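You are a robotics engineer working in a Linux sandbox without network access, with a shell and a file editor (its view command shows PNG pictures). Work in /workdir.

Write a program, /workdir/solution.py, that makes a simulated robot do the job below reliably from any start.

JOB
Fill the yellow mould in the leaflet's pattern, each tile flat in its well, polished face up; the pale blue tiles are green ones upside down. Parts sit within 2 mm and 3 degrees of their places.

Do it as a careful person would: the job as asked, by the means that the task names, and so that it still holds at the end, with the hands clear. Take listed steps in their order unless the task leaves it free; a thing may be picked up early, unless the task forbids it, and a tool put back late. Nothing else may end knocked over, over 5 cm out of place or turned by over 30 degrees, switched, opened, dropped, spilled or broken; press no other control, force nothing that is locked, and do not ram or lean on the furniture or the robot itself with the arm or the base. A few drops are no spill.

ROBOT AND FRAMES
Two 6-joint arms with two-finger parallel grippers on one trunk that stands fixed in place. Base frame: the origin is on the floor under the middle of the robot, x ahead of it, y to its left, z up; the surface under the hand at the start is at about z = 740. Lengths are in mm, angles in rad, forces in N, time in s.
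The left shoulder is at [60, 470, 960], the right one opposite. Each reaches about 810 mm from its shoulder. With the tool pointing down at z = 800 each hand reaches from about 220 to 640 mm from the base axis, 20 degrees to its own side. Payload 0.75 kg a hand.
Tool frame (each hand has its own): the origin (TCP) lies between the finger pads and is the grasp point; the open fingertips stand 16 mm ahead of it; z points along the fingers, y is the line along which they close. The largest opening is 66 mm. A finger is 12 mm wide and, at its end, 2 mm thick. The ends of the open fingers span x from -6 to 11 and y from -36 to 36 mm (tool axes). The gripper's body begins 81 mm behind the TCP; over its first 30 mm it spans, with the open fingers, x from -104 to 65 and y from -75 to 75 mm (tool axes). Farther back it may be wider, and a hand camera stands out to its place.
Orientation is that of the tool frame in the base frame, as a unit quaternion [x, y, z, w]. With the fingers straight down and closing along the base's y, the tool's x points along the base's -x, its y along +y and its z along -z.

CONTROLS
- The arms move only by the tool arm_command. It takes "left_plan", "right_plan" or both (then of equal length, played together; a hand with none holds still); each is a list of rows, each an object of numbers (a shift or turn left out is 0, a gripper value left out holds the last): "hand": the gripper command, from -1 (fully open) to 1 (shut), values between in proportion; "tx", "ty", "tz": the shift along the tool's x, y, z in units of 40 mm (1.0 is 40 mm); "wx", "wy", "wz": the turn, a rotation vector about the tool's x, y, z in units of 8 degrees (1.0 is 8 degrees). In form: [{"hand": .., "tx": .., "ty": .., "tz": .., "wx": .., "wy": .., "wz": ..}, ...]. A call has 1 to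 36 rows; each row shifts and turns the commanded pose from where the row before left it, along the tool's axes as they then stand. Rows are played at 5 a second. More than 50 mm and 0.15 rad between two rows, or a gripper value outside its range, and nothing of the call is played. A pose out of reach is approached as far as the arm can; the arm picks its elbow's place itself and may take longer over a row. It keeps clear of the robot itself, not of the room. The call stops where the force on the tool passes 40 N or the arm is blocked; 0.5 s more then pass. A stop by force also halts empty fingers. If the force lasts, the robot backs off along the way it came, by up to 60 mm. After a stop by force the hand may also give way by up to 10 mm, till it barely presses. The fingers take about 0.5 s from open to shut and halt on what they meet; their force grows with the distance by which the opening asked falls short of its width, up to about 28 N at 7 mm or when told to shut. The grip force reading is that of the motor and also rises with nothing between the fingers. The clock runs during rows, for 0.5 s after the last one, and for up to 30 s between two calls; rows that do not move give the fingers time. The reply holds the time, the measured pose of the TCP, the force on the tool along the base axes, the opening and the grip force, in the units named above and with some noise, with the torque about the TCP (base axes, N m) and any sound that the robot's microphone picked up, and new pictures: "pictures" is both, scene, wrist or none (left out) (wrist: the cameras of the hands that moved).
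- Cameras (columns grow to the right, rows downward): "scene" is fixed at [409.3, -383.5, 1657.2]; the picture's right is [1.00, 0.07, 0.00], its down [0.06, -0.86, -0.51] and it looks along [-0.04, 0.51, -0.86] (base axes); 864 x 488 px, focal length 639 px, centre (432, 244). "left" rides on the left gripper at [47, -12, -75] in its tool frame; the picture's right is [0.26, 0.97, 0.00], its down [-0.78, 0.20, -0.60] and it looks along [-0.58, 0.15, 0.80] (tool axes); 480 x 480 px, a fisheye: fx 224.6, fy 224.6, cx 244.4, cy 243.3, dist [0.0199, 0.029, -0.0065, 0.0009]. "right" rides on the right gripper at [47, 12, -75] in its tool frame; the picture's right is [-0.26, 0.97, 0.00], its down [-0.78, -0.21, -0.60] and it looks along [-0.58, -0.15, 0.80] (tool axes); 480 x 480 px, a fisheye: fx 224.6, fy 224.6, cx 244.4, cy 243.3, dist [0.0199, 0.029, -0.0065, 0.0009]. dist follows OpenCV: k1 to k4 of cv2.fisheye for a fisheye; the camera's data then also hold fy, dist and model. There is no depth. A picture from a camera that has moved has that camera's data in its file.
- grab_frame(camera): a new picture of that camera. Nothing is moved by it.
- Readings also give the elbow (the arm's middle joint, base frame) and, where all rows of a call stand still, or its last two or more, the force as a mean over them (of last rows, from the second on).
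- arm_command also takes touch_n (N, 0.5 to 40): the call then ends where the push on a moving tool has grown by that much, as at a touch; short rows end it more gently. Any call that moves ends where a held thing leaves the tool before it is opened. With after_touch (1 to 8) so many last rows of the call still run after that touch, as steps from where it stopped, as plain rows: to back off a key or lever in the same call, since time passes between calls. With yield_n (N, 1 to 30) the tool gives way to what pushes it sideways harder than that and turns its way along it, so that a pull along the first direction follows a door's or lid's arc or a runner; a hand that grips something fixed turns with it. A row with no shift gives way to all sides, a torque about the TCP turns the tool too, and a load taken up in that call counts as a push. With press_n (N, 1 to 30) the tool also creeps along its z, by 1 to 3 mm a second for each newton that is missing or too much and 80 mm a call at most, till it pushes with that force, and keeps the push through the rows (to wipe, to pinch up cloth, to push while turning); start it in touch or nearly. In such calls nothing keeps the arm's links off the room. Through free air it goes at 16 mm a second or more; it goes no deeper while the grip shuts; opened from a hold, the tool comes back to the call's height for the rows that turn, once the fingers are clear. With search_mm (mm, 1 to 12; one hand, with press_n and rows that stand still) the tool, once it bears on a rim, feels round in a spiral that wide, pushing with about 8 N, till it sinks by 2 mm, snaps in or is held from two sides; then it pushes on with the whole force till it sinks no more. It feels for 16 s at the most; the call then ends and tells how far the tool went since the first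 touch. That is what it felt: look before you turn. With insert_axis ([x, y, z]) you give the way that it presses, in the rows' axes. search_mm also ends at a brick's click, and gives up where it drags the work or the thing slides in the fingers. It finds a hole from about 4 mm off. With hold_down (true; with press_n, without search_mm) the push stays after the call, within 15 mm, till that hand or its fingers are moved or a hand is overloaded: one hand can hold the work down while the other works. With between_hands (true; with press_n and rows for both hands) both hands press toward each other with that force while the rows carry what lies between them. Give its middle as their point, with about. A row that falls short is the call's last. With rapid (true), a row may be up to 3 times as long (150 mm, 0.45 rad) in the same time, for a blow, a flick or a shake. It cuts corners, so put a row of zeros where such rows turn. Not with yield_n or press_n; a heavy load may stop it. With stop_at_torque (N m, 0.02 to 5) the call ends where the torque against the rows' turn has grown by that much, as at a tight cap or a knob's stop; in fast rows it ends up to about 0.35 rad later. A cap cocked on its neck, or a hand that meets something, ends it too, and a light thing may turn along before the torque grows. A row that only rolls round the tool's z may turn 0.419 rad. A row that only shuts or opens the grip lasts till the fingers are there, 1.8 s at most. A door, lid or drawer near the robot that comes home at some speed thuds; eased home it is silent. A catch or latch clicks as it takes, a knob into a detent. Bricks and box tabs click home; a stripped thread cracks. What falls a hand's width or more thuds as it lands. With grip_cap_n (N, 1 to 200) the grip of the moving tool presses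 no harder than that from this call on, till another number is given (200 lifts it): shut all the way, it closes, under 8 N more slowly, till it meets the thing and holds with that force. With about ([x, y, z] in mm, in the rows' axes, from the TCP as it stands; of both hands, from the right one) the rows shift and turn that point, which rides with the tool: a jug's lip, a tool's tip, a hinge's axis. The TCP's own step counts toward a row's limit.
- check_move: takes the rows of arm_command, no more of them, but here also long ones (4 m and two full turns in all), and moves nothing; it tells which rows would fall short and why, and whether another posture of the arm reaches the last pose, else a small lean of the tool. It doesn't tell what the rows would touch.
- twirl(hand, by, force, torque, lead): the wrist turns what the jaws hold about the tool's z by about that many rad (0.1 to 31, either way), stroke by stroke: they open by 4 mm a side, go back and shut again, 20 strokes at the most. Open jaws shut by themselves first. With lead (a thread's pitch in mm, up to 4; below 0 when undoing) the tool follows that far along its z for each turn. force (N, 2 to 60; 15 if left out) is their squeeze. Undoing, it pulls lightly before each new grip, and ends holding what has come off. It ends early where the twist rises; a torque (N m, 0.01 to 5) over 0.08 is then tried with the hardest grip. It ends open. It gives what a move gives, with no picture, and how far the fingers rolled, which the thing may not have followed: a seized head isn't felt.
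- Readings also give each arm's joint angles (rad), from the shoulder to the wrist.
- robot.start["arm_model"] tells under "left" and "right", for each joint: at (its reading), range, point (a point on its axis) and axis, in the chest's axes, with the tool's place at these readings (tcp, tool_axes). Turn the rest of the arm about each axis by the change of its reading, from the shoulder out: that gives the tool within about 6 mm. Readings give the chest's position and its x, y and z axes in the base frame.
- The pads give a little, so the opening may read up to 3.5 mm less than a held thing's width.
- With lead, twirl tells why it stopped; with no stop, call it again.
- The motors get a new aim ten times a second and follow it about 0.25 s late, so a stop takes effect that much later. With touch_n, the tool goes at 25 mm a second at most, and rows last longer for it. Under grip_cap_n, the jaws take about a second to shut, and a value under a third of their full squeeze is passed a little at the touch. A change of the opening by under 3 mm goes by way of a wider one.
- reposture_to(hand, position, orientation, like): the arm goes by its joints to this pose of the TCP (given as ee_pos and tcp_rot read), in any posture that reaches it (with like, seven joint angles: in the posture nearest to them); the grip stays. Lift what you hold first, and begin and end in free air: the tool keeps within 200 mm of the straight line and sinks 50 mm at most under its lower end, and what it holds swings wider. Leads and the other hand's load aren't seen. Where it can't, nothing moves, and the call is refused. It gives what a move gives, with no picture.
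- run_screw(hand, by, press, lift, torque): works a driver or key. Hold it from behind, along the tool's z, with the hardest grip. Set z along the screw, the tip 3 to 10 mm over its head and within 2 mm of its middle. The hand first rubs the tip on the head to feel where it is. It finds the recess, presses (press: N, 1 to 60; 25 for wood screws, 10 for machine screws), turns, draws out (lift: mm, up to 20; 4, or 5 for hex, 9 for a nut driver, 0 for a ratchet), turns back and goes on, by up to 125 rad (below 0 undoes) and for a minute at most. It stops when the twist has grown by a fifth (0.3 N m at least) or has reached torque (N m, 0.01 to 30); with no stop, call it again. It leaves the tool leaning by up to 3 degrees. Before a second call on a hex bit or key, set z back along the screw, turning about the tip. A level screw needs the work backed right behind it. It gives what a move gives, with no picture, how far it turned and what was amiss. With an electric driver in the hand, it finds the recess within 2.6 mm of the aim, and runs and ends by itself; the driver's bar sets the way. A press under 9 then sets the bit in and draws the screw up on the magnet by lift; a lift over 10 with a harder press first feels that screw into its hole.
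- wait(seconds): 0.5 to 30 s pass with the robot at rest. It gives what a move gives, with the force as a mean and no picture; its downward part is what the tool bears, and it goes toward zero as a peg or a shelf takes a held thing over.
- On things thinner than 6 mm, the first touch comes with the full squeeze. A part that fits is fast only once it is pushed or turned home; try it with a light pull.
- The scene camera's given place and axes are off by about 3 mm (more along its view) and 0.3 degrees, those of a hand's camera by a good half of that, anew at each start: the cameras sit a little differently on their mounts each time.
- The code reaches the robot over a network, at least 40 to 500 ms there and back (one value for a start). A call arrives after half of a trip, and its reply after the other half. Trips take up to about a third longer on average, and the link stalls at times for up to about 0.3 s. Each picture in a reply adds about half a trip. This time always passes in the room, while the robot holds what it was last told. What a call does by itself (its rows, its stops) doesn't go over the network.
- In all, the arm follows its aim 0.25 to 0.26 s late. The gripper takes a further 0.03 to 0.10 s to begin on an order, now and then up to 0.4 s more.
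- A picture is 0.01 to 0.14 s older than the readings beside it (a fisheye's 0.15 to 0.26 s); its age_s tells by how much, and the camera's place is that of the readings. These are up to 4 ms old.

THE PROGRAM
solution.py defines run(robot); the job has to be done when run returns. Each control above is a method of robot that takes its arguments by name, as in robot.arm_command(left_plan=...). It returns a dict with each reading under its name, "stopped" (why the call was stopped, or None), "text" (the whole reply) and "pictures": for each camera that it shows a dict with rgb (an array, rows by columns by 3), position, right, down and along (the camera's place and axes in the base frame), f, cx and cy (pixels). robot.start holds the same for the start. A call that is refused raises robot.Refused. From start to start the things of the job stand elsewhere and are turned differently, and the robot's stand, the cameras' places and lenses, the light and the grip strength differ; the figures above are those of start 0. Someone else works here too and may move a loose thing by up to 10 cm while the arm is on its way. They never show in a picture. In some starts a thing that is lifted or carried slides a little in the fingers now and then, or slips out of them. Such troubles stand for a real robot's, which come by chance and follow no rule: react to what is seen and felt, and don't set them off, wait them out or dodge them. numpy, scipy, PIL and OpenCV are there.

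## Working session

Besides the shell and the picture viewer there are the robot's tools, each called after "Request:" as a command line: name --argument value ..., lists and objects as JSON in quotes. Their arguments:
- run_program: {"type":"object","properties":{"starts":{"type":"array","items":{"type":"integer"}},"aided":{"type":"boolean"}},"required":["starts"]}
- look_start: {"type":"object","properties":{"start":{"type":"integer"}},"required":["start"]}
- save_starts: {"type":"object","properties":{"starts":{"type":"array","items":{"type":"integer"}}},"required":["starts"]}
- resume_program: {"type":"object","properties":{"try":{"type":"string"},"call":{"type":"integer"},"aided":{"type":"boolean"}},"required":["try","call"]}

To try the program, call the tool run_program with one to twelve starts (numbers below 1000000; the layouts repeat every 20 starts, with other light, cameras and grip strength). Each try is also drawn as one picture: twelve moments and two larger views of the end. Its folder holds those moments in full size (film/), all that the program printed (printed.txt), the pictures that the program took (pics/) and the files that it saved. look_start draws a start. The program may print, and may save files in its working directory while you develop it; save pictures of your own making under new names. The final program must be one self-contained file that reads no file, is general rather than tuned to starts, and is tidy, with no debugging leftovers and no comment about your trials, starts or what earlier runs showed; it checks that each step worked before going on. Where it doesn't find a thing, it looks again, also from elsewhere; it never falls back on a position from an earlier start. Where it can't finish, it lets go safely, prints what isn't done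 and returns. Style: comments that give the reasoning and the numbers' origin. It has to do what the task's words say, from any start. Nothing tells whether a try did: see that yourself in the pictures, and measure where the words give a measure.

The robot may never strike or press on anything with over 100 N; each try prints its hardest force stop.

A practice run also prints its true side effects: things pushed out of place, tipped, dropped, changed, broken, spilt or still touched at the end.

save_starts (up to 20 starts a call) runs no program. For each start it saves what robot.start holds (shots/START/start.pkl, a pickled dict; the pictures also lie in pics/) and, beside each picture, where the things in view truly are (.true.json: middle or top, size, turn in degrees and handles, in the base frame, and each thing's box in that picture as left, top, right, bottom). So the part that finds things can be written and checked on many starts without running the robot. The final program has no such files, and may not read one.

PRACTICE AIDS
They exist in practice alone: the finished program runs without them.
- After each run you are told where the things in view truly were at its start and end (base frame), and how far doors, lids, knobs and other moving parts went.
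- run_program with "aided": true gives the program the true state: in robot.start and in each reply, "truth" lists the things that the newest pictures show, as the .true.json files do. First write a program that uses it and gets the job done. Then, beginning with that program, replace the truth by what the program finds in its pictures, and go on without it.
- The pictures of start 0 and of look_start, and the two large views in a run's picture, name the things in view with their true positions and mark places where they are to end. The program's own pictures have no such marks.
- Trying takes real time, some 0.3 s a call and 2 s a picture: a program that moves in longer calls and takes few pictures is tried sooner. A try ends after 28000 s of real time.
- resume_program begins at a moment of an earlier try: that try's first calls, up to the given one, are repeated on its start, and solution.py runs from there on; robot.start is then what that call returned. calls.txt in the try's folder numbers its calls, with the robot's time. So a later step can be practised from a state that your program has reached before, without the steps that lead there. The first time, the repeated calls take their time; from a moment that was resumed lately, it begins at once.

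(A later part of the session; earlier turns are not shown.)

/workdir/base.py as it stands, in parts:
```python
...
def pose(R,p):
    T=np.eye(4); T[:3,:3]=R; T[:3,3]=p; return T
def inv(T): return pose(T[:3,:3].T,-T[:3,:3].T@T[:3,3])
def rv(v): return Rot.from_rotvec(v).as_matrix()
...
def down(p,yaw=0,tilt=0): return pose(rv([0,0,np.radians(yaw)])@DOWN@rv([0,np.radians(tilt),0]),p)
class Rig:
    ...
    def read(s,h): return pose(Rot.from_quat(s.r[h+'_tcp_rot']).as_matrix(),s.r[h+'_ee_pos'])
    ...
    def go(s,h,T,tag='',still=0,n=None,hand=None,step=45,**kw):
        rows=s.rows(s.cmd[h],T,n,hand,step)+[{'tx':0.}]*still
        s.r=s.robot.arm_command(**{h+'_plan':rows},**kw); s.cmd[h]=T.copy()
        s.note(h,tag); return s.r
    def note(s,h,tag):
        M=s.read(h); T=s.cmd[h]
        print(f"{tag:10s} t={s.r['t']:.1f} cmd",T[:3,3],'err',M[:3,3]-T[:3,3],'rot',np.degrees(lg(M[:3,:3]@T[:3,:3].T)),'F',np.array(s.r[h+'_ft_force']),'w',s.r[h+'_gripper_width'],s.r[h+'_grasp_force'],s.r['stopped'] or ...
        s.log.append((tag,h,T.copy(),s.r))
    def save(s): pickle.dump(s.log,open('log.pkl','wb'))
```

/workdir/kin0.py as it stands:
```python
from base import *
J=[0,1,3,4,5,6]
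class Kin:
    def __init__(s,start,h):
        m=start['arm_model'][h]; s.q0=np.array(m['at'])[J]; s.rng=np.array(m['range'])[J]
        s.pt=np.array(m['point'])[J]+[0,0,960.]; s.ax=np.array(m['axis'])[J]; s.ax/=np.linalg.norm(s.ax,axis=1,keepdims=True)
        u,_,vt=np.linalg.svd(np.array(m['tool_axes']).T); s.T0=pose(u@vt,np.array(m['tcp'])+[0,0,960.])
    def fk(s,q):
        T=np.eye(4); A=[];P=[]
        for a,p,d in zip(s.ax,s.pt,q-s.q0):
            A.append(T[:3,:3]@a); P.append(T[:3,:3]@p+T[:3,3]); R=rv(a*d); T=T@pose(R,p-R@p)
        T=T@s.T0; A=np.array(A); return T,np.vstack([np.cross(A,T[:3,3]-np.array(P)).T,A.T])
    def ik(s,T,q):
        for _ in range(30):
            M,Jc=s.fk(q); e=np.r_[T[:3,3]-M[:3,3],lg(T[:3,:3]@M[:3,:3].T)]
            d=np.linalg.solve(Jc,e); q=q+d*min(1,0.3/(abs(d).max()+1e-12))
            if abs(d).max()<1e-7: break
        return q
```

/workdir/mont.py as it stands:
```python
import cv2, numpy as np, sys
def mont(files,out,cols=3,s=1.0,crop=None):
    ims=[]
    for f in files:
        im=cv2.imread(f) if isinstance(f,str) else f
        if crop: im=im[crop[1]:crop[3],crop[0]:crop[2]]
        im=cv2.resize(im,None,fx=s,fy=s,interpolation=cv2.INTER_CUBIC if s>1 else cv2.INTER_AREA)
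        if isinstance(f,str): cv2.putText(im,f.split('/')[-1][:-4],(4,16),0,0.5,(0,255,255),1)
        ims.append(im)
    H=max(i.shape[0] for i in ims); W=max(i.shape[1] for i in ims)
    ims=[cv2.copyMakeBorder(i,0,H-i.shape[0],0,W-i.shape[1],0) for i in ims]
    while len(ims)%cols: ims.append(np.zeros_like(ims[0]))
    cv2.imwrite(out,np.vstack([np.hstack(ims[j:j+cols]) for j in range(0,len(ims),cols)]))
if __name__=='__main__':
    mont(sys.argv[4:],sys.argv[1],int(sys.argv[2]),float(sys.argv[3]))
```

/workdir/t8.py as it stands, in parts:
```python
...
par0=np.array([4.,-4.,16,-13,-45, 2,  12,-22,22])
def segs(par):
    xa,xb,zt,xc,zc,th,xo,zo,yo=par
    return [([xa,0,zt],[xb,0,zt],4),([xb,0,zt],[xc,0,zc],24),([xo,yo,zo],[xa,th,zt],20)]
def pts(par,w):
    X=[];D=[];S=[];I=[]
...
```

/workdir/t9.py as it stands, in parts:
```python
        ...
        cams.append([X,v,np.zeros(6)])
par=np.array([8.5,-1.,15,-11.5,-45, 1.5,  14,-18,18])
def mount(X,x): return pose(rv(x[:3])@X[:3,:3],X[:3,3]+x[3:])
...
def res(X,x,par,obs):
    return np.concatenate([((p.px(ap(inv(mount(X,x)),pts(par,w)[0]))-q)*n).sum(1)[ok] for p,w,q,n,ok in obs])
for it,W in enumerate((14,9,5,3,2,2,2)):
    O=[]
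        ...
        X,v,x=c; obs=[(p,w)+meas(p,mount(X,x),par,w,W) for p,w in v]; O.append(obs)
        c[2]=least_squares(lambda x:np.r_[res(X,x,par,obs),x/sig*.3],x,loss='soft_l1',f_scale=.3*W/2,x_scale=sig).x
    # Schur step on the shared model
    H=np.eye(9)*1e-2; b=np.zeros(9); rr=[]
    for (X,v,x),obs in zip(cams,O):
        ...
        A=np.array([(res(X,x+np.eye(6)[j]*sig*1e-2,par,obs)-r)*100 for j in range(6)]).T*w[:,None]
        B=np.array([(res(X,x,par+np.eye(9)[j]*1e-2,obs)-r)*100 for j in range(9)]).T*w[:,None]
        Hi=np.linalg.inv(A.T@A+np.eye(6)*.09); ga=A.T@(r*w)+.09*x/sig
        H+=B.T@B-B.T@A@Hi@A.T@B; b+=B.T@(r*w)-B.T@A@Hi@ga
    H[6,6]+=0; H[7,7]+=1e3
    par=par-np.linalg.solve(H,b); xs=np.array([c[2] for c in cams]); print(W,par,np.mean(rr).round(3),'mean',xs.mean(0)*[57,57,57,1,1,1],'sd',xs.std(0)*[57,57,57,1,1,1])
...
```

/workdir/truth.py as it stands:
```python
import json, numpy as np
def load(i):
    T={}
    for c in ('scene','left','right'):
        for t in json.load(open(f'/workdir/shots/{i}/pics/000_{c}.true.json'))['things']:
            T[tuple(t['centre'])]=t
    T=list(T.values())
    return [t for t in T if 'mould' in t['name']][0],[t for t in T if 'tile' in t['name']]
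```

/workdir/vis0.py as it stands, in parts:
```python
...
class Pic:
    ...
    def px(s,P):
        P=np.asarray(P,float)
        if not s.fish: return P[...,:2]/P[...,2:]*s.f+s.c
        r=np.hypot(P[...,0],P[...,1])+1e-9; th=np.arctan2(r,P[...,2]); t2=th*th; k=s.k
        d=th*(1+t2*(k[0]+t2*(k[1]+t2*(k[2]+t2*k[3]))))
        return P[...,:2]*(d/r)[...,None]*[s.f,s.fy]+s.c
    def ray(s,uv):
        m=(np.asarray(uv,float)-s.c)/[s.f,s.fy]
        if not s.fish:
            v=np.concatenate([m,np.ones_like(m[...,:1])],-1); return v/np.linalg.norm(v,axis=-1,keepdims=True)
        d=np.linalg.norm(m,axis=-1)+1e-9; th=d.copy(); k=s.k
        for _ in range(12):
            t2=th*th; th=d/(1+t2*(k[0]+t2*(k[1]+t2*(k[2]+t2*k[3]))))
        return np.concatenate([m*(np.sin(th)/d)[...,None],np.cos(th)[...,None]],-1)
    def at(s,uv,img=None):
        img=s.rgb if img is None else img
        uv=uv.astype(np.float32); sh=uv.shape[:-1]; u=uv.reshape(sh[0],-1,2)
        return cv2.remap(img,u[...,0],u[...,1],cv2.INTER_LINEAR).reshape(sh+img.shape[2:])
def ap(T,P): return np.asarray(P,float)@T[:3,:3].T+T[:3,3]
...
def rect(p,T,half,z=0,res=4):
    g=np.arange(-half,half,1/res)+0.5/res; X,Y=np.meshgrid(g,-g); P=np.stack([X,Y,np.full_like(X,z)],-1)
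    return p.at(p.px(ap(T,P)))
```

View /workdir/v/a.png

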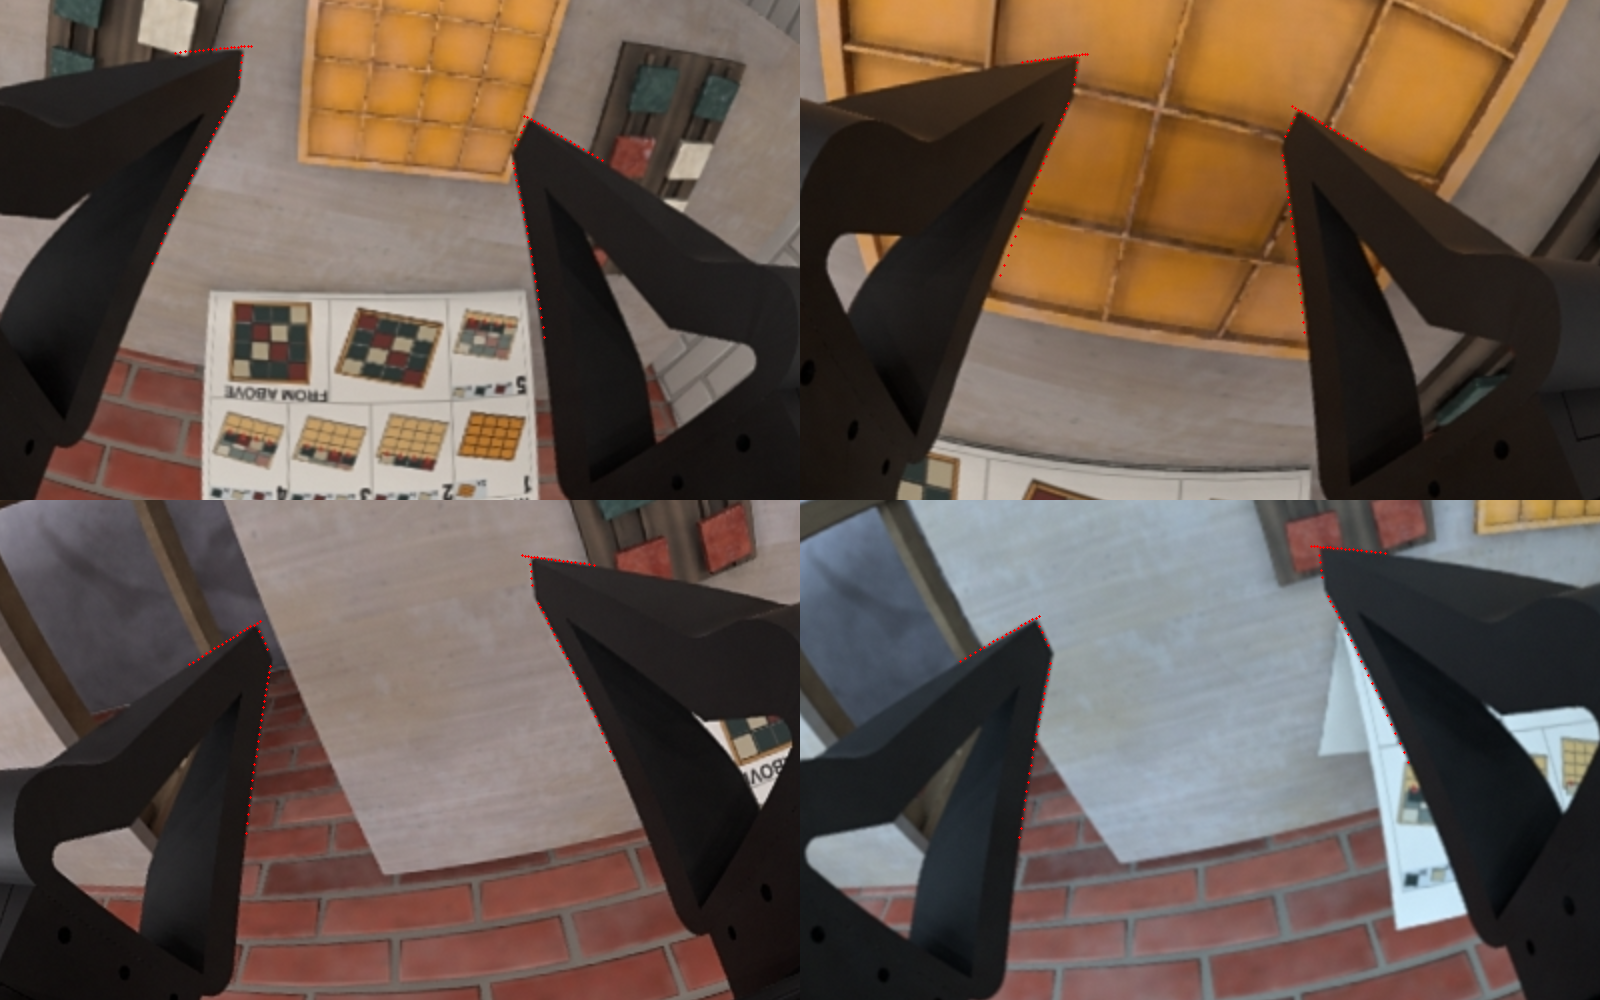

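```bash
cd /workdir; python3 - <<'E'
s=open('t8.py').read()
a=s.index('def segs'); b=s.index('def pts')
s=s[:a]+'''def segs(par):
    xa,xb,zt,yt,xc,yc,xo,yo,xp,yp,xi,yi=par
    return [([xa,yt,zt],[xb,yt,zt],5),([xi,yi,16],[xc,yc,-50],28),([xo,yo,-16],[xp,yp,16],20)]
'''+s[b:]
open('t8.py','w').write(s)
s=open('t9.py').read()
s=s.replace('par=np.array([8.5,-1.,15,-11.5,-45, 1.5,  14,-18,18])','par=np.array([8.5,-1.,16,0,-12.3,0, 14,17,8.5,1.5,-1,0])')
s=s.replace('np.eye(9)*1e-2;','np.eye(12)*1e-1;').replace('np.eye(9)','np.eye(12)').replace('np.zeros(9)','np.zeros(12)').replace('range(9)','range(12)').replace('H[6,6]+=0; H[7,7]+=1e3','H[0,0]+=1e6; H[1,1]+=1e6')
s=s.replace("loss='soft_l1',f_scale=.3*W/2,x_scale=sig","loss='soft_l1',f_scale=.3*W/2,x_scale=sig").replace('np.r_[res(X,x,par,obs),x/sig*.3]','np.r_[res(X,x,par,obs),np.tile(x/sig*.1,9)]')
s=s.replace('(14,9,5,3,2,2,2)','(14,9,5,3,3,2,2,2,2)')
open('t9.py','w').write(s)
E
python3 t9.py
```

```text
14 [  8.5   -1.    16.9    0.   -22.67   5.33  15.51  16.04   8.76   3.02  -0.74  -0.2 ] 0.286 mean [-0.04  0.07 -0.04  0.21  0.24 -2.03] sd [1.69 0.57 0.7  1.31 3.62 2.4 ]
9 [  8.5   -1.    16.3    0.06 -24.86   6.57  15.27  15.69   8.4    3.18  -1.49   0.17] 0.143 mean [-0.08  0.12 -0.05  0.22  0.17  0.29] sd [0.41 0.36 0.21 1.31 1.32 2.17]
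5 [  8.5   -1.    16.62   0.2  -25.24   6.68  14.98  16.25   8.2    3.56  -1.69   0.25] 0.087 mean [-0.1  -0.03 -0.05  0.26  0.14 -0.04] sd [0.15 0.17 0.15 1.32 1.18 2.07]
3 [  8.5   -1.    16.63   0.2  -25.37   6.7   14.89  16.3    8.11   3.67  -1.77   0.25] 0.075 mean [-0.1  -0.02 -0.05  0.14  0.14 -0.  ] sd [0.13 0.11 0.11 1.33 1.16 2.04]
3 [  8.5   -1.    16.62   0.2  -25.42   6.71  14.84  16.35   8.07   3.71  -1.81   0.26] 0.071 mean [-0.1  -0.   -0.05  0.05  0.14 -0.01] sd [0.12 0.11 0.11 1.32 1.16 2.04]
2 [  8.5   -1.    16.6    0.2  -25.44   6.71  14.83  16.32   8.05   3.75  -1.81   0.25] 0.068 mean [-0.09 -0.   -0.05  0.02  0.15  0.01] sd [0.12 0.1  0.1  1.32 1.15 2.04]
2 [  8.5   -1.    16.6    0.2  -25.44   6.71  14.83  16.31   8.05   3.77  -1.81   0.25] 0.068 mean [-0.09 -0.   -0.05  0.    0.15  0.  ] sd [0.12 0.1  0.1  1.32 1.15 2.03]
2 [  8.5   -1.    16.6    0.2  -25.44   6.71  14.83  16.31   8.05   3.77  -1.81   0.25] 0.068 mean [-0.09  0.   -0.05 -0.    0.15 -0.  ] sd [0.12 0.1  0.1  1.32 1.15 2.03]
2 [  8.5   -1.    16.6    0.2  -25.44   6.71  14.83  16.31   8.05   3.77  -1.81   0.25] 0.067 mean [-0.09 -0.   -0.05  0.    0.15  0.  ] sd [0.12 0.1  0.1  1.32 1.15 2.03]
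[-0.    0.   -0.    0.04 -0.02 -0.61] [-0.   -0.   -0.   -0.04  0.33  0.61]
[[-0.29  0.22  0.1  -0.95  1.66  0.34]
 [-0.15  0.03  0.08 -0.91  1.43  0.64]
 [-0.22 -0.13  0.01 -0.81  1.33 -1.6 ]
 [-0.09  0.14  0.01 -1.23  0.16  1.87]
 [-0.13  0.1  -0.06  2.    1.53 -2.13]
 [-0.19  0.03  0.01  2.49 -1.85 -1.32]]
[0.08 0.05 0.07 0.06 0.09 0.05 0.06 0.07 0.06 0.07 0.07 0.07 0.06 0.09 0.07 0.06 0.06 0.07 0.08 0.07 0.08 0.07 0.07 0.07 0.07 0.07 0.07 0.07 0.09 0.07 0.06
 0.08 0.05 0.06 0.08 0.05 0.08 0.06 0.06 0.06]
```

View /workdir/v/a.png

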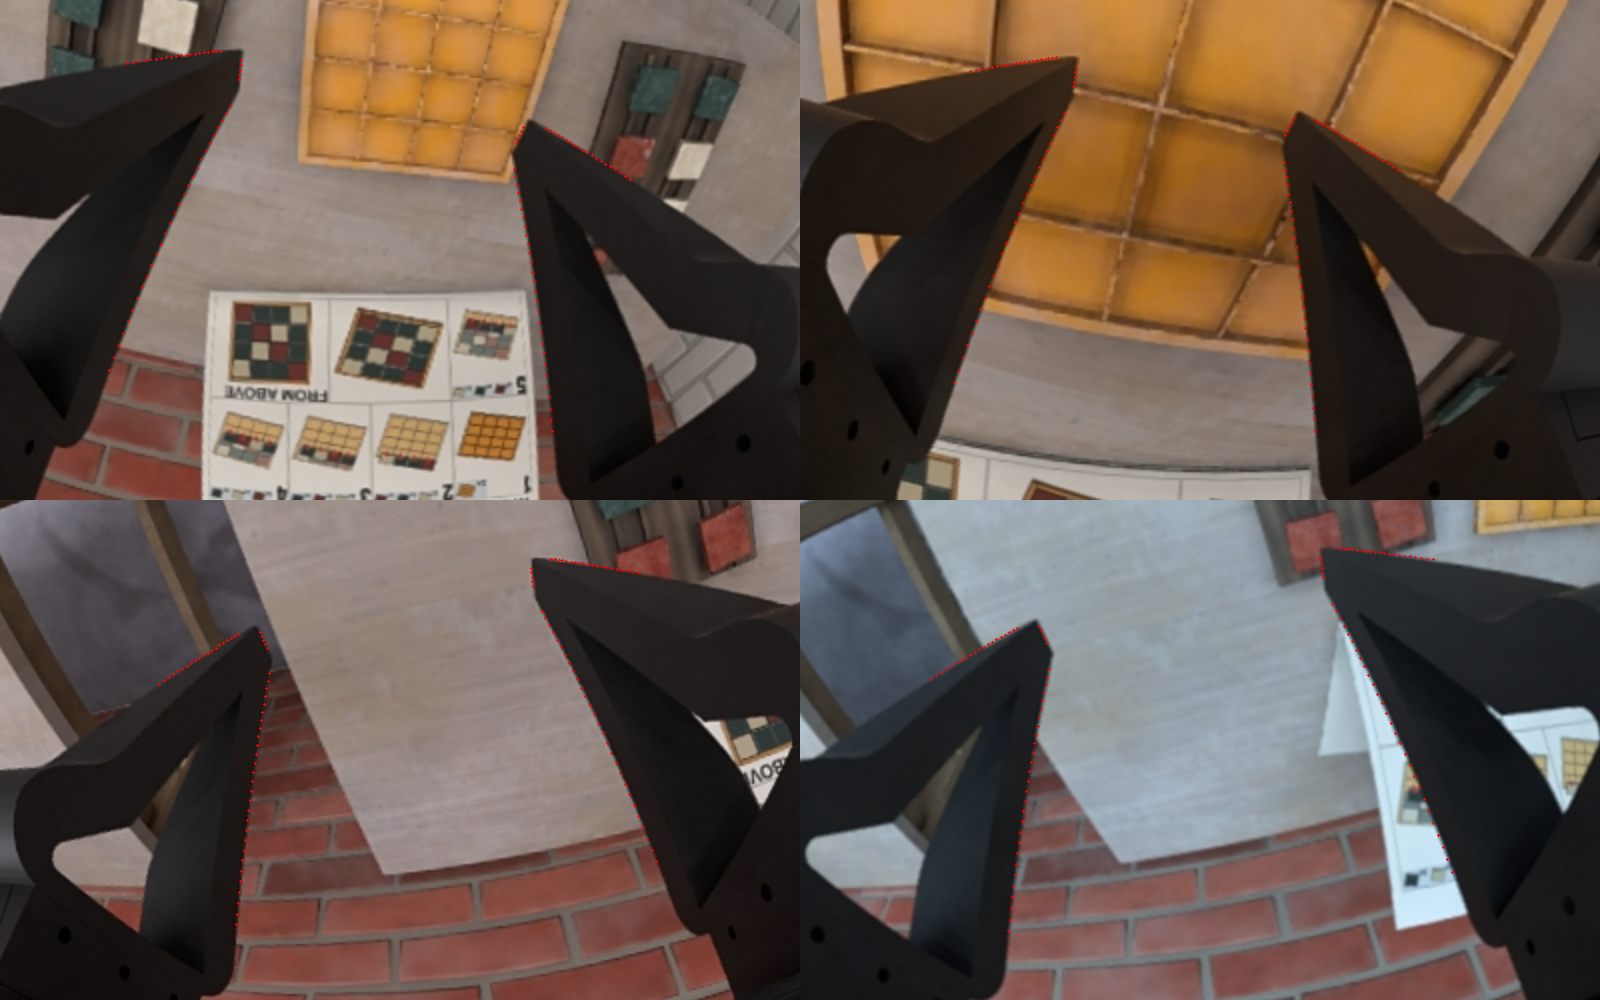

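```bash
cd /workdir; cat > t10.py <<'E'
from vis0 import *
from truth import load
from mont import mont
ims=[]
for i,side in ((3,-1),(7,1),(9,-1),(5,1)):
    st=pickle.load(open(f'shots/{i}/start.pkl','rb')); p=Pic(st['scene'] if 'scene' in st else st['pictures']['scene'])
    m,ts=load(i); P=np.array([t['centre'] for t in ts if (t['centre'][1]-m['centre'][1])*side>0])[:,:2]
    d=P[:,None]-P[None]; k=(abs(np.linalg.norm(d,axis=2)-80)<3)&(d[...,0]>50); u=d[k].mean(0); a=np.arctan2(u[1],u[0]); R=rv([0,0,a])
    L=P@R[:2,:2]; c=R[:2,:2]@((L.min(0)+L.max(0))/2); print((L-(L.min(0)+L.max(0))/2).round(1).tolist())
    T=pose(R,np.r_[c,740]); im=rect(p,inv(p.T)@T,190,6,2)[160:600,:,::-1].astype(np.uint8).copy()
    cv2.rectangle(im,(380-320,220-168),(380+320,220+168),(255,0,0),1); ims.append(im)
mont(ims,'v/a.png',2)
E
python3 t10.py
```

```text
[[40.0, 44.4], [120.2, 41.8], [-119.6, -45.0], [-39.4, 45.0], [-39.9, -43.5], [-120.2, 42.6], [40.5, -44.1]]
[[120.0, -43.5], [-120.3, -44.5], [40.2, 43.5], [-119.9, 44.5], [-39.9, 42.5], [39.9, -43.5], [-40.2, -43.5], [120.3, 43.5]]
[[40.2, 44.6], [120.3, 42.0], [-120.3, -44.6], [-40.3, 44.3], [-39.7, -43.3], [-120.0, 42.8], [39.7, -43.8]]
[[119.6, -43.7], [-120.2, -44.2], [41.2, 44.2], [-119.4, 44.1], [-39.4, 43.2], [40.3, -44.1], [-40.0, -44.1], [120.2, 43.6]]
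```

View /workdir/v/a.png

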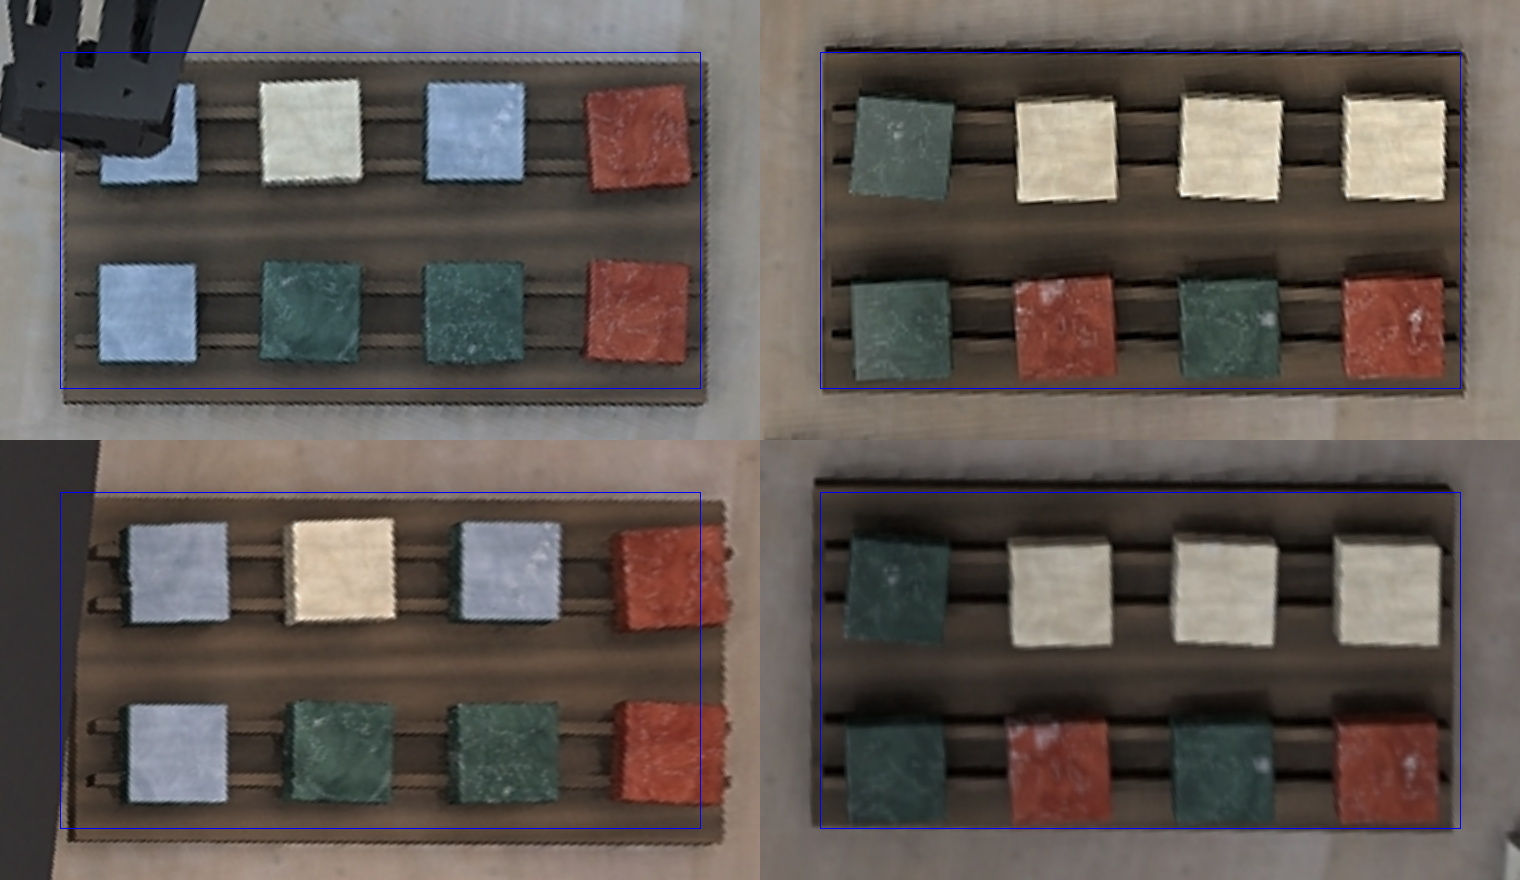

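```bash
cd /workdir; cat > t11.py <<'E'
from vis0 import *
from truth import load
S={}
for i in range(20):
    st=pickle.load(open(f'shots/{i}/start.pkl','rb')); m,ts=load(i)
    for c in ('scene','left','right'):
        p=Pic(st['pictures'][c]); X,Y=np.meshgrid(np.arange(330,660,6.),np.arange(-330,560,6.)); uv=p.px(ap(inv(p.T),np.stack([X,Y,X*0+740],-1)))
        col=p.at(uv).reshape(-1,3); l=col.mean(1); sat=(col.max(1)-col.min(1))/(l+1); k=(l>70)&(sat<0.4); tab=np.median(col[k],0)
        S.setdefault('tab',[]).append(tab)
        def add(n,v): 
            v=np.log((v+4)/(tab+4)); S.setdefault(n,[]).append(np.stack([v.mean(-1),v[...,0]-v[...,1],v[...,1]-v[...,2]],-1).reshape(-1,3))
        add('table',col[k][::20])
        if c!='scene': continue
        for t in json.load(open(f'shots/{i}/pics/000_{c}.true.json'))['things']:
            if 'box' not in t: continue
            T=pose(rv([0,0,np.radians(t['yaw'])]),np.array(t['centre'])+[0,0,4]); h=10 if 'tile' in t['name'] else 90
            v=rect(p,inv(p.T)@T,h,0,5/h)
            if v.mean(2).min()<25: continue
            add(t['name'].split()[0] if t['tilt']<90 else 'blue',v)
            if 'tile' in t['name']:
              for s in(-1,1):
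                add('rack',p.at(p.px(ap(inv(p.T),np.array([[t['centre']]])+[0,s*38,-15]))))
print('table rgb',np.percentile(S.pop('tab'),[0,10,50,90,100],axis=0))
for n,v in S.items():
    v=np.concatenate(v); print(n,len(v),*[np.percentile(v[:,j],[2,15,50,85,98]) for j in range(3)])
E
python3 t11.py
```

```text
table rgb [[122.43 114.93 109.88]
 [133.97 124.66 117.2 ]
 [147.07 137.67 131.9 ]
 [169.88 157.46 151.43]
 [189.04 172.98 164.48]]
table 10658 [-0.67 -0.24  0.    0.1   0.35] [-0.26 -0.02  0.    0.02  0.09] [-0.17 -0.02 -0.    0.03  0.1 ]
sample 1800 [-0.99 -0.26 -0.09  0.02  0.11] [-0.02  0.26  0.29  0.31  0.39] [-0.05  0.47  0.62  0.8   1.04]
red 5800 [-0.75 -0.64 -0.53 -0.43 -0.34] [0.45 0.53 0.59 0.64 0.68] [0.03 0.08 0.12 0.15 0.17]
rack 572 [-1.55 -0.9  -0.67 -0.12  0.35] [-0.28 -0.14  0.06  0.1   0.52] [-0.18 -0.01  0.07  0.1   0.15]
green 9500 [-0.85 -0.73 -0.6  -0.44 -0.3 ] [-0.36 -0.33 -0.3  -0.25 -0.2 ] [-0.05 -0.03 -0.01  0.    0.01]
blue 5800 [0.02 0.11 0.18 0.24 0.3 ] [-0.18 -0.17 -0.16 -0.15 -0.14] [-0.2  -0.19 -0.18 -0.17 -0.16]
cream 7500 [0.17 0.27 0.33 0.38 0.43] [-0.04 -0.03 -0.02 -0.01 -0.  ] [0.02 0.03 0.04 0.05 0.06]
```

```bash
cd /workdir; cat > e3.py <<'E'
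def run(robot):
    g=Rig(robot); h='left'; k=Kin(robot.start,h); g.cmd[h]=k.T0.copy(); t0=time.time()
    T=down([450,190,790],7)
    g.go(h,T,'low',still=2)
    q=k.ik(T,k.q0)
    def path(qs,tag):
        rows=[]; A=g.cmd[h]
        for x in qs:
            B=k.fk(x)[0]; rows+=g.rows(A,B,1); A=B
        g.r=robot.arm_command(left_plan=rows); g.cmd[h]=A; g.note(h,tag)
    dq=np.array([.012,.016,.016,.03,.008,.02])
    path([q+dq*(-1)**i*(1-i/9) for i in range(10)],'dither')
    for j,st,n in ((4,.001,5),(3,.003,6),(1,.002,7),(0,.0015,7)):
        kick=np.zeros(6); kick[2]=.005; kick[1]=.003*(j!=1)
        for d in [1]*n+[-1]*(2*n)+[n]:
            q[j]+=d*st; path([q+kick,q],f'j{j}')
    for i in range(4): g.go(h,g.cmd[h],'zero')
    for i in range(6): path([q+kick*(-1)**i,q],'kick')
    g.save()
E
cat base.py <(tail -n +2 kin0.py) e3.py > solution.py
```

```text
(no output)
```

Request:
run_program --starts '[0,1]'

```text
start 0: the program ran to its end; ended at 90 s after 91 calls; force stops 0; side effects: none; picture: runs/005_start0/film.png
truly, at the start (base frame, mm): sample mould middle [412.0, 215.0, 744.0], turned 7.0 degrees; red mosaic tile middle [588.0, 491.0, 760.0], turned -76.0 degrees; green mosaic tile middle [355.0, 435.0, 760.0], turned -75.0 degrees; green mosaic tile middle [493.0, -27.0, 760.0], turned -99.0 degrees; cream mosaic tile middle [491.0, 558.0, 760.0], turned -79.0 degrees; green mosaic tile middle [335.0, 522.0, 760.0], turned -82.0 degrees; red mosaic tile middle [572.0, -41.0, 760.0], turned -94.0 degrees; cream mosaic tile middle [413.0, 539.0, 760.0], turned -76.0 degrees; green mosaic tile middle [510.0, 472.0, 760.0], turned -75.0 degrees; green mosaic tile middle [322.0, -93.0, 760.0], turned -97.0 degrees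; cream mosaic tile middle [414.0, -16.0, 760.0], turned -96.0 degrees; red mosaic tile middle [433.0, 454.0, 760.0], turned -74.0 degrees; green mosaic tile middle [401.0, -103.0, 760.0], turned -100.0 degrees; cream mosaic tile middle [569.0, 576.0, 760.0], turned -78.0 degrees; green mosaic tile middle [334.0, -6.0, 760.0], turned -96.0 degrees; green mosaic tile middle [481.0, -114.0, 760.0], turned -97.0 degrees
truly, at the end (base frame, mm): sample mould middle [412.0, 215.0, 744.0], turned 7.0 degrees; red mosaic tile middle [588.0, 491.0, 760.0], turned -76.0 degrees; green mosaic tile middle [355.0, 435.0, 760.0], turned -75.0 degrees; green mosaic tile middle [493.0, -27.0, 760.0], turned -99.0 degrees; cream mosaic tile middle [491.0, 558.0, 760.0], turned -79.0 degrees; green mosaic tile middle [335.0, 522.0, 760.0], turned -82.0 degrees; red mosaic tile middle [572.0, -41.0, 760.0], turned -94.0 degrees; cream mosaic tile middle [413.0, 539.0, 760.0], turned -76.0 degrees; green mosaic tile middle [510.0, 472.0, 760.0], turned -75.0 degrees; green mosaic tile middle [322.0, -93.0, 760.0], turned -97.0 degrees; cream mosaic tile middle [414.0, -16.0, 760.0], turned -96.0 degrees; red mosaic tile middle [433.0, 454.0, 760.0], turned -74.0 degrees; green mosaic tile middle [401.0, -103.0, 760.0], turned -100.0 degrees; cream mosaic tile middle [569.0, 576.0, 760.0], turned -78.0 degrees; green mosaic tile middle [334.0, -6.0, 760.0], turned -96.0 degrees; green mosaic tile middle [481.0, -114.0, 760.0], turned -97.0 degrees
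.7] w 66.0 0.1 
j0         t=72.0 cmd [449.16 188.83 790.  ] err [-1.56 -0.13 -3.  ] rot [ 0.2   0.47 -0.06] F [-2.1  2.5  0.7] w 66.0 0.0 
j0         t=73.0 cmd [449.58 189.42 790.  ] err [-1.78 -1.22 -3.  ] rot [-0.02  0.34 -0.03] F [-0.2 -0.1  0. ] w 66.0 0.1 
j0         t=73.9 cmd [450. 190. 790.] err [-1.6 -2.4 -3. ] rot [-0.24  0.21 -0.23] F [ 0.1 -1.5  0.3] w 66.0 0.0 
j0         t=74.9 cmd [450.42 190.59 790.  ] err [-3.02 -1.49 -2.7 ] rot [ 0.09  0.46 -0.2 ] F [-2.2  0.1 -0.1] w 66.0 0.0 
j0         t=75.8 cmd [450.84 191.17 790.  ] err [-2.94 -2.17 -2.7 ] rot [ 0.09  0.46 -0.29] F [-1.8 -1.1 -0.5] w 66.0 0.1 
j0         t=76.8 cmd [451.26 191.76 790.  ] err [-2.76 -3.16 -2.9 ] rot [-0.02  0.34 -0.26] F [-0.5 -1.1 -1.3] w 66.0 0.0 
j0         t=77.8 cmd [451.67 192.35 790.  ] err [-2.87 -2.35 -3.4 ] rot [-0.02  0.34 -0.23] F [-0.4 -1.  -0.7] w 66.0 0.1 
j0         t=78.7 cmd [452.09 192.93 790.  ] err [-3.99 -2.43 -4.1 ] rot [ 0.08  0.46 -0.32] F [-2.4  0.6  0.1] w 66.0 0.1 
j0         t=79.7 cmd [452.5  193.52 790.  ] err [-5.1  -1.92 -3.9 ] rot [ 0.18  0.7  -0.18] F [-5.2  2.6 -0.2] w 66.0 0.1 
j0         t=80.7 cmd [452.92 194.11 790.  ] err [-4.72 -2.01 -3.9 ] rot [ 0.08  0.58 -0.26] F [-5.3  3.3 -0.1] w 66.0 0.1 
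j0         t=81.6 cmd [450. 190. 790.] err [-0.7  1.5 -3.7] rot [-0.02  0.34  0.34] F [ 0.3  1.5 -0.6] w 66.0 0.0 
zero       t=82.4 cmd [450. 190. 790.] err [-0.7  1.5 -3.6] rot [-0.02  0.34  0.34] F [-0.5  1.1 -0.2] w 66.0 0.0 
zero       t=83.1 cmd [450. 190. 790.] err [-0.7  1.4 -3.6] rot [-0.02  0.34  0.34] F [-0.4  1.5 -0.5] w 66.0 0.1 
zero       t=83.9 cmd [450. 190. 790.] err [-0.7  1.3 -3.6] rot [-0.02  0.34  0.34] F [0.4 0.5 0.2] w 66.0 0.0 
zero       t=84.6 cmd [450. 190. 790.] err [-0.7  1.3 -3.6] rot [-0.02  0.34  0.34] F [0.1 0.7 0.4] w 66.0 0.0 
kick       t=85.6 cmd [450. 190. 790.] err [-1.   1.4 -3.8] rot [0.09 0.35 0.22] F [-3.4  3.3 -0.4] w 66.0 0.0 
kick       t=86.5 cmd [450. 190. 790.] err [-0.4  0.8 -2.9] rot [-0.02  0.34  0.22] F [ 1.1 -1.6  0. ] w 66.0 0.0 
kick       t=87.5 cmd [450. 190. 790.] err [-0.5  1.2 -3.7] rot [-0.02  0.34  0.22] F [-3.3  2.6  0.4] w 66.0 0.1 
kick       t=88.5 cmd [450. 190. 790.] err [-0.4  1.4 -3.6] rot [0.1  0.24 0.34] F [-3.   3.6  0.9] w 66.0 0.1 
kick       t=89.4 cmd [450. 190. 790.] err [-0.6  1.2 -3.6] rot [-0.02  0.34  0.22] F [-0.3  0.3 -0.3] w 66.0 0.1 
kick       t=90.4 cmd [450. 190. 790.] err [-0.2  1.  -3.6] rot [-0.01  0.23  0.34] F [-2.5  1.9  0.1] w 66.0 0.0

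start 1: the program ran to its end; ended at 100 s after 91 calls; force stops 0; side effects: none; picture: runs/005_start1/film.png
truly, at the start (base frame, mm): sample mould middle [488.0, 98.0, 744.0], turned 98.0 degrees; red mosaic tile middle [537.0, 339.0, 760.0], turned -95.0 degrees; green mosaic tile middle [298.0, 361.0, 760.0], turned -94.0 degrees; green mosaic tile middle [506.0, -111.0, 760.0], turned -90.0 degrees; cream mosaic tile middle [466.0, 434.0, 760.0], turned -98.0 degrees; green mosaic tile middle [307.0, 449.0, 760.0], turned -101.0 degrees; red mosaic tile middle [586.0, -111.0, 760.0], turned -85.0 degrees; cream mosaic tile middle [386.0, 440.0, 760.0], turned -94.0 degrees; green mosaic tile middle [457.0, 346.0, 760.0], turned -94.0 degrees; green mosaic tile middle [348.0, -203.0, 760.0], turned -88.0 degrees; cream mosaic tile middle [426.0, -112.0, 760.0], turned -87.0 degrees; red mosaic tile middle [377.0, 354.0, 760.0], turned -92.0 degrees; green mosaic tile middle [428.0, -200.0, 760.0], turned -91.0 degrees; cream mosaic tile middle [545.0, 426.0, 760.0], turned -96.0 degrees; green mosaic tile middle [346.0, -116.0, 760.0], turned -86.0 degrees; green mosaic tile middle [508.0, -198.0, 760.0], turned -88.0 degrees
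truly, at the end (base frame, mm): sample mould middle [488.0, 98.0, 744.0], turned 98.0 degrees; red mosaic tile middle [537.0, 339.0, 760.0], turned -95.0 degrees; green mosaic tile middle [298.0, 361.0, 760.0], turned -94.0 degrees; green mosaic tile middle [506.0, -111.0, 760.0], turned -90.0 degrees; cream mosaic tile middle [466.0, 434.0, 760.0], turned -98.0 degrees; green mosaic tile middle [307.0, 449.0, 760.0], turned -101.0 degrees; red mosaic tile middle [586.0, -111.0, 760.0], turned -85.0 degrees; cream mosaic tile middle [386.0, 440.0, 760.0], turned -94.0 degrees; green mosaic tile middle [457.0, 346.0, 760.0], turned -94.0 degrees; green mosaic tile middle [348.0, -203.0, 760.0], turned -88.0 degrees; cream mosaic tile middle [426.0, -112.0, 760.0], turned -87.0 degrees; red mosaic tile middle [377.0, 354.0, 760.0], turned -92.0 degrees; green mosaic tile middle [428.0, -200.0, 760.0], turned -91.0 degrees; cream mosaic tile middle [545.0, 426.0, 760.0], turned -96.0 degrees; green mosaic tile middle [346.0, -116.0, 760.0], turned -86.0 degrees; green mosaic tile middle [508.0, -198.0, 760.0], turned -88.0 degrees
2 0.2 
j0         t=79.3 cmd [449.16 188.83 790.  ] err [-3.66  0.37 -4.9 ] rot [-0.04  0.69 -0.18] F [-4.3  2.3 -1.3] w 66.2 0.0 
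j0         t=80.3 cmd [449.58 189.42 790.  ] err [-3.88 -0.32 -4.7 ] rot [-0.04  0.69 -0.26] F [-5.8  3.9 -0.1] w 66.2 0.0 
j0         t=81.4 cmd [450. 190. 790.] err [-4.3 -0.7 -4.5] rot [ 0.07  0.69 -0.12] F [-4.   1.6 -0.2] w 66.2 0.0 
j0         t=82.4 cmd [450.42 190.59 790.  ] err [-3.92 -1.89 -4.6 ] rot [-0.04  0.57 -0.09] F [-3.7  2.5 -0.5] w 66.2 0.0 
j0         t=83.5 cmd [450.84 191.17 790.  ] err [-3.94 -2.67 -4.5 ] rot [-0.14  0.45 -0.18] F [-4.6  2.9 -0.5] w 66.2 0.2 
j0         t=84.5 cmd [451.26 191.76 790.  ] err [-5.06 -3.16 -4.2 ] rot [-0.04  0.69 -0.15] F [-3.5  1.3  0.7] w 66.2 0.2 
j0         t=85.6 cmd [451.67 192.35 790.  ] err [-4.97 -3.45 -3.9 ] rot [-0.04  0.57 -0.23] F [-1.6  1.4  1.6] w 66.2 0.0 
j0         t=86.6 cmd [452.09 192.93 790.  ] err [-4.19 -4.43 -3.8 ] rot [-0.24  0.21 -0.32] F [ 3.2 -3.8 -0.5] w 66.2 0.1 
j0         t=87.7 cmd [452.5  193.52 790.  ] err [-5.4  -2.52 -3.9 ] rot [-0.05  0.8   0.05] F [-4.4  1.6 -0.5] w 66.2 0.1 
j0         t=88.8 cmd [452.92 194.11 790.  ] err [-5.32 -3.31 -4.  ] rot [-0.05  0.69 -0.15] F [-2.2  0.1 -0.4] w 66.2 0.1 
j0         t=89.8 cmd [450. 190. 790.] err [-1.6  0.3 -3.8] rot [-0.14  0.45  0.45] F [ 4.4 -3.  -1.5] w 66.2 0.0 
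zero       t=90.7 cmd [450. 190. 790.] err [-1.7  0.3 -3.9] rot [-0.14  0.45  0.45] F [ 3.2 -2.5  0.1] w 66.2 0.0 
zero       t=91.5 cmd [450. 190. 790.] err [-1.7  0.2 -3.9] rot [-0.14  0.45  0.45] F [ 3.2 -1.9  0.6] w 66.2 0.0 
zero       t=92.4 cmd [450. 190. 790.] err [-1.8  0.2 -3.9] rot [-0.15  0.56  0.45] F [ 3.2 -1.5 -0.5] w 66.2 0.0 
zero       t=93.3 cmd [450. 190. 790.] err [-1.9  0.2 -3.9] rot [-0.15  0.56  0.45] F [ 3.2 -1.5 -0.5] w 66.2 0.0 
kick       t=94.3 cmd [450. 190. 790.] err [-2.7  0.7 -4.7] rot [-0.15  0.56  0.45] F [-1.2  0.3 -2.1] w 66.2 0.0 
kick       t=95.4 cmd [450. 190. 790.] err [-1.9  0.4 -3.8] rot [-0.15  0.56  0.45] F [ 3.1 -1.5 -0.3] w 66.2 0.0 
kick       t=96.5 cmd [450. 190. 790.] err [-2.   0.4 -4.4] rot [-0.26  0.44  0.34] F [ 0.7  0.1 -1.1] w 66.2 0.1 
kick       t=97.5 cmd [450. 190. 790.] err [-1.4 -0.5 -3.1] rot [-0.26  0.44  0.34] F [ 1.4 -0.8  0.8] w 66.2 0.1 
kick       t=98.5 cmd [450. 190. 790.] err [-0.9 -0.7 -3.2] rot [-0.36  0.21  0.34] F [1.  0.  0.6] w 66.2 0.1 
kick       t=99.6 cmd [450. 190. 790.] err [-0.5 -0.8 -2.5] rot [-0.36  0.32  0.34] F [ 1.2 -0.7  1.5] w 66.2 0.1
```

```bash
cd /workdir; cat > t5.py <<E
from kin0 import *
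import sys
st=pickle.load(open('shots/0/start.pkl','rb')); k=Kin(st,'left')
L=pickle.load(open(sys.argv[1]+'/log.pkl','rb'))
np.set_printoptions(precision=1,formatter={'float':lambda x:'%4.1f'%x})
for tag,h,T,r in L:
    q=np.array(r['left_joint angles'])[J]; qc=k.ik(T,q); p=np.array(r['left_ee_pos'])
    if tag=='low': q00=qc; p0=T[:3,3]; Rr=rv([0,0,np.arctan2(190-470,390)])
    j=int(tag[1]) if tag[0]=='j' else 0
    print(tag,round((qc-q00)[j]*1e3),((q-q00)*1e3).round().astype(int),(p-p0)@Rr)
E
ls -d runs/*; python3 t5.py runs/005_start0
```

```text
runs/002_start1
runs/003_start0
runs/004_start0
runs/005_start0
runs/005_start1
low 0 [ 2 -7 12  9  3 -2] [-3.9 -2.9  1.1]
dither 0 [2 0 3 6 6 0] [-2.2 -2.4 -0.6]
j4 1 [ 2  0  3  6 -1  0] [-1.2 -2.7 -0.5]
j4 2 [ 2  0  3  6 -3  0] [-0.7 -2.7 -0.5]
j4 3 [2 0 3 8 6 0] [-2.6 -2.5 -0.6]
j4 4 [ 2  0  1  8 10  0] [-2.4 -2.6 -0.1]
j4 5 [ 2  0  1  8 10  0] [-2.3 -2.6 -0.1]
j4 4 [ 2  0  0  8 10  0] [-2.1 -2.6  0.0]
j4 3 [ 2  0  0  9 10  0] [-1.6 -2.6  0.2]
j4 2 [ 2  0 -2  9  8  0] [-1.5 -2.7  0.4]
j4 1 [ 2  0 -2  8  1  0] [ 0.2 -2.3  0.2]
j4 0 [ 2  0  3  8 -3  0] [-0.8 -2.4 -0.8]
j4 -1 [ 2  0  3  8 -3  0] [-0.7 -2.4 -0.8]
j4 -2 [ 2  0  3  8 -1  0] [-1.1 -2.4 -0.8]
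j4 -3 [ 2  0  1  8 -3 -2] [-0.7 -2.4 -0.8]
j4 -4 [ 2  0  3  8 -3 -2] [-0.7 -2.4 -0.8]
j4 -5 [ 2  0  1  6 -8  0] [ 0.4 -1.9 -0.8]
j4 0 [ 2  0  1  6 -4  0] [-0.1 -2.1 -0.8]
j3 3 [ 2  0  3  8 -4  0] [-0.6 -2.1 -0.7]
j3 6 [ 2  0  3 15 -4 -2] [-0.6 -3.4 -1.1]
j3 9 [ 2  0  3 15 -4 -2] [-0.6 -3.4 -1.1]
j3 12 [ 2  0  3 20 -8 -4] [-0.1 -4.4 -1.0]
j3 15 [ 2  0  3 20 -3 -4] [-0.9 -4.1 -1.3]
j3 18 [ 2  0  3 25 -3 -4] [-0.9 -5.2 -1.0]
j3 15 [ 2  0  3 22  3 -4] [-2.2 -4.7 -1.2]
j3 12 [ 2  0  3 20 -1 -4] [-1.7 -4.2 -1.1]
j3 9 [ 2  0  3 18 -3 -4] [-1.4 -4.0 -1.1]
j3 6 [ 2  0  3 13 -1 -4] [-1.2 -3.0 -0.9]
j3 3 [ 2  0  1  9  3 -4] [-1.5 -2.7 -0.9]
j3 0 [ 2  0  1  6 -6 -4] [ 0.3 -1.8 -0.5]
j3 -3 [ 2  0  1  6  1 -4] [-1.2 -1.9 -0.8]
j3 -6 [ 2  1  1  2 -4 -4] [ 0.1 -1.3 -0.7]
j3 -9 [ 2  1  1 -1 -1 -4] [-0.7 -0.9 -0.5]
j3 -12 [ 2  1  1 -4 -4 -4] [ 0.0  0.0 -0.5]
j3 -15 [  2   1   1 -10   1  -4] [-1.0  0.7 -0.8]
j3 -18 [  2   1   3 -10  -3  -4] [-1.2  1.0 -1.3]
j3 0 [ 2  1  3  6 -6 -4] [-0.6 -1.7 -1.5]
j1 2 [  2   1   7   6 -11  -4] [-0.2 -1.6 -1.9]
j1 4 [ 2  1  7  6 -1 -4] [-2.5 -1.8 -2.0]
j1 6 [ 2  1  7  6 -4 -4] [-1.7 -1.8 -2.2]
j1 8 [ 2  1  7  6 -8 -4] [-1.2 -1.7 -2.4]
j1 10 [ 2  5  7  6 -3 -4] [-2.8 -1.6 -3.7]
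j1 12 [ 2  8  7  6 -4 -4] [-3.0 -1.9 -5.5]
j1 14 [ 2  8  7  6 -8 -4] [-2.2 -1.7 -5.6]
j1 12 [ 2  8  7  6 -4 -4] [-2.9 -1.7 -5.5]
j1 10 [ 2  8  7  6 -3 -4] [-3.1 -1.6 -5.5]
j1 8 [ 2  8  5  6 -1 -4] [-3.4 -1.7 -5.5]
j1 6 [ 2  8  5  4 -3 -4] [-2.8 -1.4 -5.4]
j1 4 [ 0  8  5  4 -4 -4] [-2.5 -1.3 -5.4]
j1 2 [ 0  8  5  4  1 -4] [-3.2 -1.3 -5.3]
j1 0 [ 0  8  0  4  3 -4] [-2.4 -1.1 -3.9]
j1 -2 [ 0  8  0  6 -1 -4] [-1.5 -1.8 -3.9]
j1 -4 [ 0  8  0  6  1 -4] [-1.7 -1.7 -3.8]
j1 -6 [ 0  8  0  6  4 -6] [-2.1 -1.7 -3.5]
j1 -8 [ 0  7  0  6 -6 -6] [-0.4 -1.4 -3.7]
j1 -10 [ 0  7  0  6 -3 -6] [-0.9 -1.4 -3.6]
j1 -12 [ 0  7  0  6 -1 -6] [-1.5 -1.5 -3.3]
j1 -14 [ 0  7  0  4 -3 -6] [-0.6 -1.4 -2.9]
j1 0 [ 0  5  0  6 -3 -6] [-0.8 -1.6 -2.9]
j0 2 [ 0  5  0  8 -1 -6] [-1.0 -1.7 -2.9]
j0 3 [ 0  5  0  8 -1 -6] [-1.4 -1.7 -2.7]
j0 4 [ 0  7  0  6  1 -2] [-1.4 -1.5 -2.7]
j0 6 [ 0  7  0  8 -3 -4] [-0.9 -1.7 -2.7]
j0 7 [ 0  7 -2  4  6 -4] [-1.4 -1.3 -2.3]
j0 9 [ 2  7 -2  2  4 -4] [-1.0 -1.2 -2.2]
j0 10 [ 4  7 -2  2 -3 -4] [-0.2 -2.0 -2.7]
j0 9 [ 4  7  0  2 -6 -4] [ 0.1 -2.2 -2.9]
j0 7 [ 4  7  0  2 -3 -4] [-0.6 -2.5 -2.8]
j0 6 [ 4  7  0  4 -6  0] [ 0.1 -2.7 -2.9]
j0 4 [ 4  7  0  6 -8  0] [ 0.5 -2.8 -2.8]
j0 3 [ 4  7  0  2 -1  0] [-1.2 -2.5 -3.0]
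j0 2 [ 4  7  0  4 -3  0] [-0.7 -2.7 -3.0]
j0 0 [ 4  7  0  6 -6 -2] [ 0.1 -2.9 -3.0]
j0 -1 [4 7 0 2 3 0] [-1.6 -2.2 -2.7]
j0 -3 [ 4  7  0  2 -1  0] [-1.1 -2.0 -2.7]
j0 -4 [ 2  7  0  4 -4  0] [-0.4 -2.0 -2.9]
j0 -6 [ 0  7  1  4 -6  0] [-1.0 -0.7 -3.4]
j0 -7 [ 0  7  5  4 -6  0] [-1.8 -0.7 -4.1]
j0 -9 [-2  7  5  4  1  0] [-3.0 -0.2 -3.9]
j0 -10 [-3  7  5  6 -1  0] [-2.7  0.7 -3.9]
j0 0 [-3  7  3  4 -6  0] [-1.4  0.8 -3.7]
zero 0 [-3  7  3  4 -6  0] [-1.4  0.8 -3.6]
zero 0 [-3  7  3  4 -6  0] [-1.4  0.7 -3.6]
zero 0 [-3  7  3  4 -6  0] [-1.3  0.6 -3.6]
zero 0 [-3  7  3  4 -6  0] [-1.3  0.6 -3.6]
kick 0 [-3  5  5  4 -6  0] [-1.6  0.6 -3.8]
kick 0 [-3  7  1  2 -4  0] [-0.8  0.4 -2.9]
kick 0 [-3  5  3  2 -6  0] [-1.1  0.7 -3.7]
kick 0 [-2  5  3  2 -6  1] [-1.1  0.9 -3.6]
kick 0 [-2  5  3  2 -6  0] [-1.2  0.6 -3.6]
kick 0 [-2  5  3  2 -8  3] [-0.7  0.7 -3.6]
```

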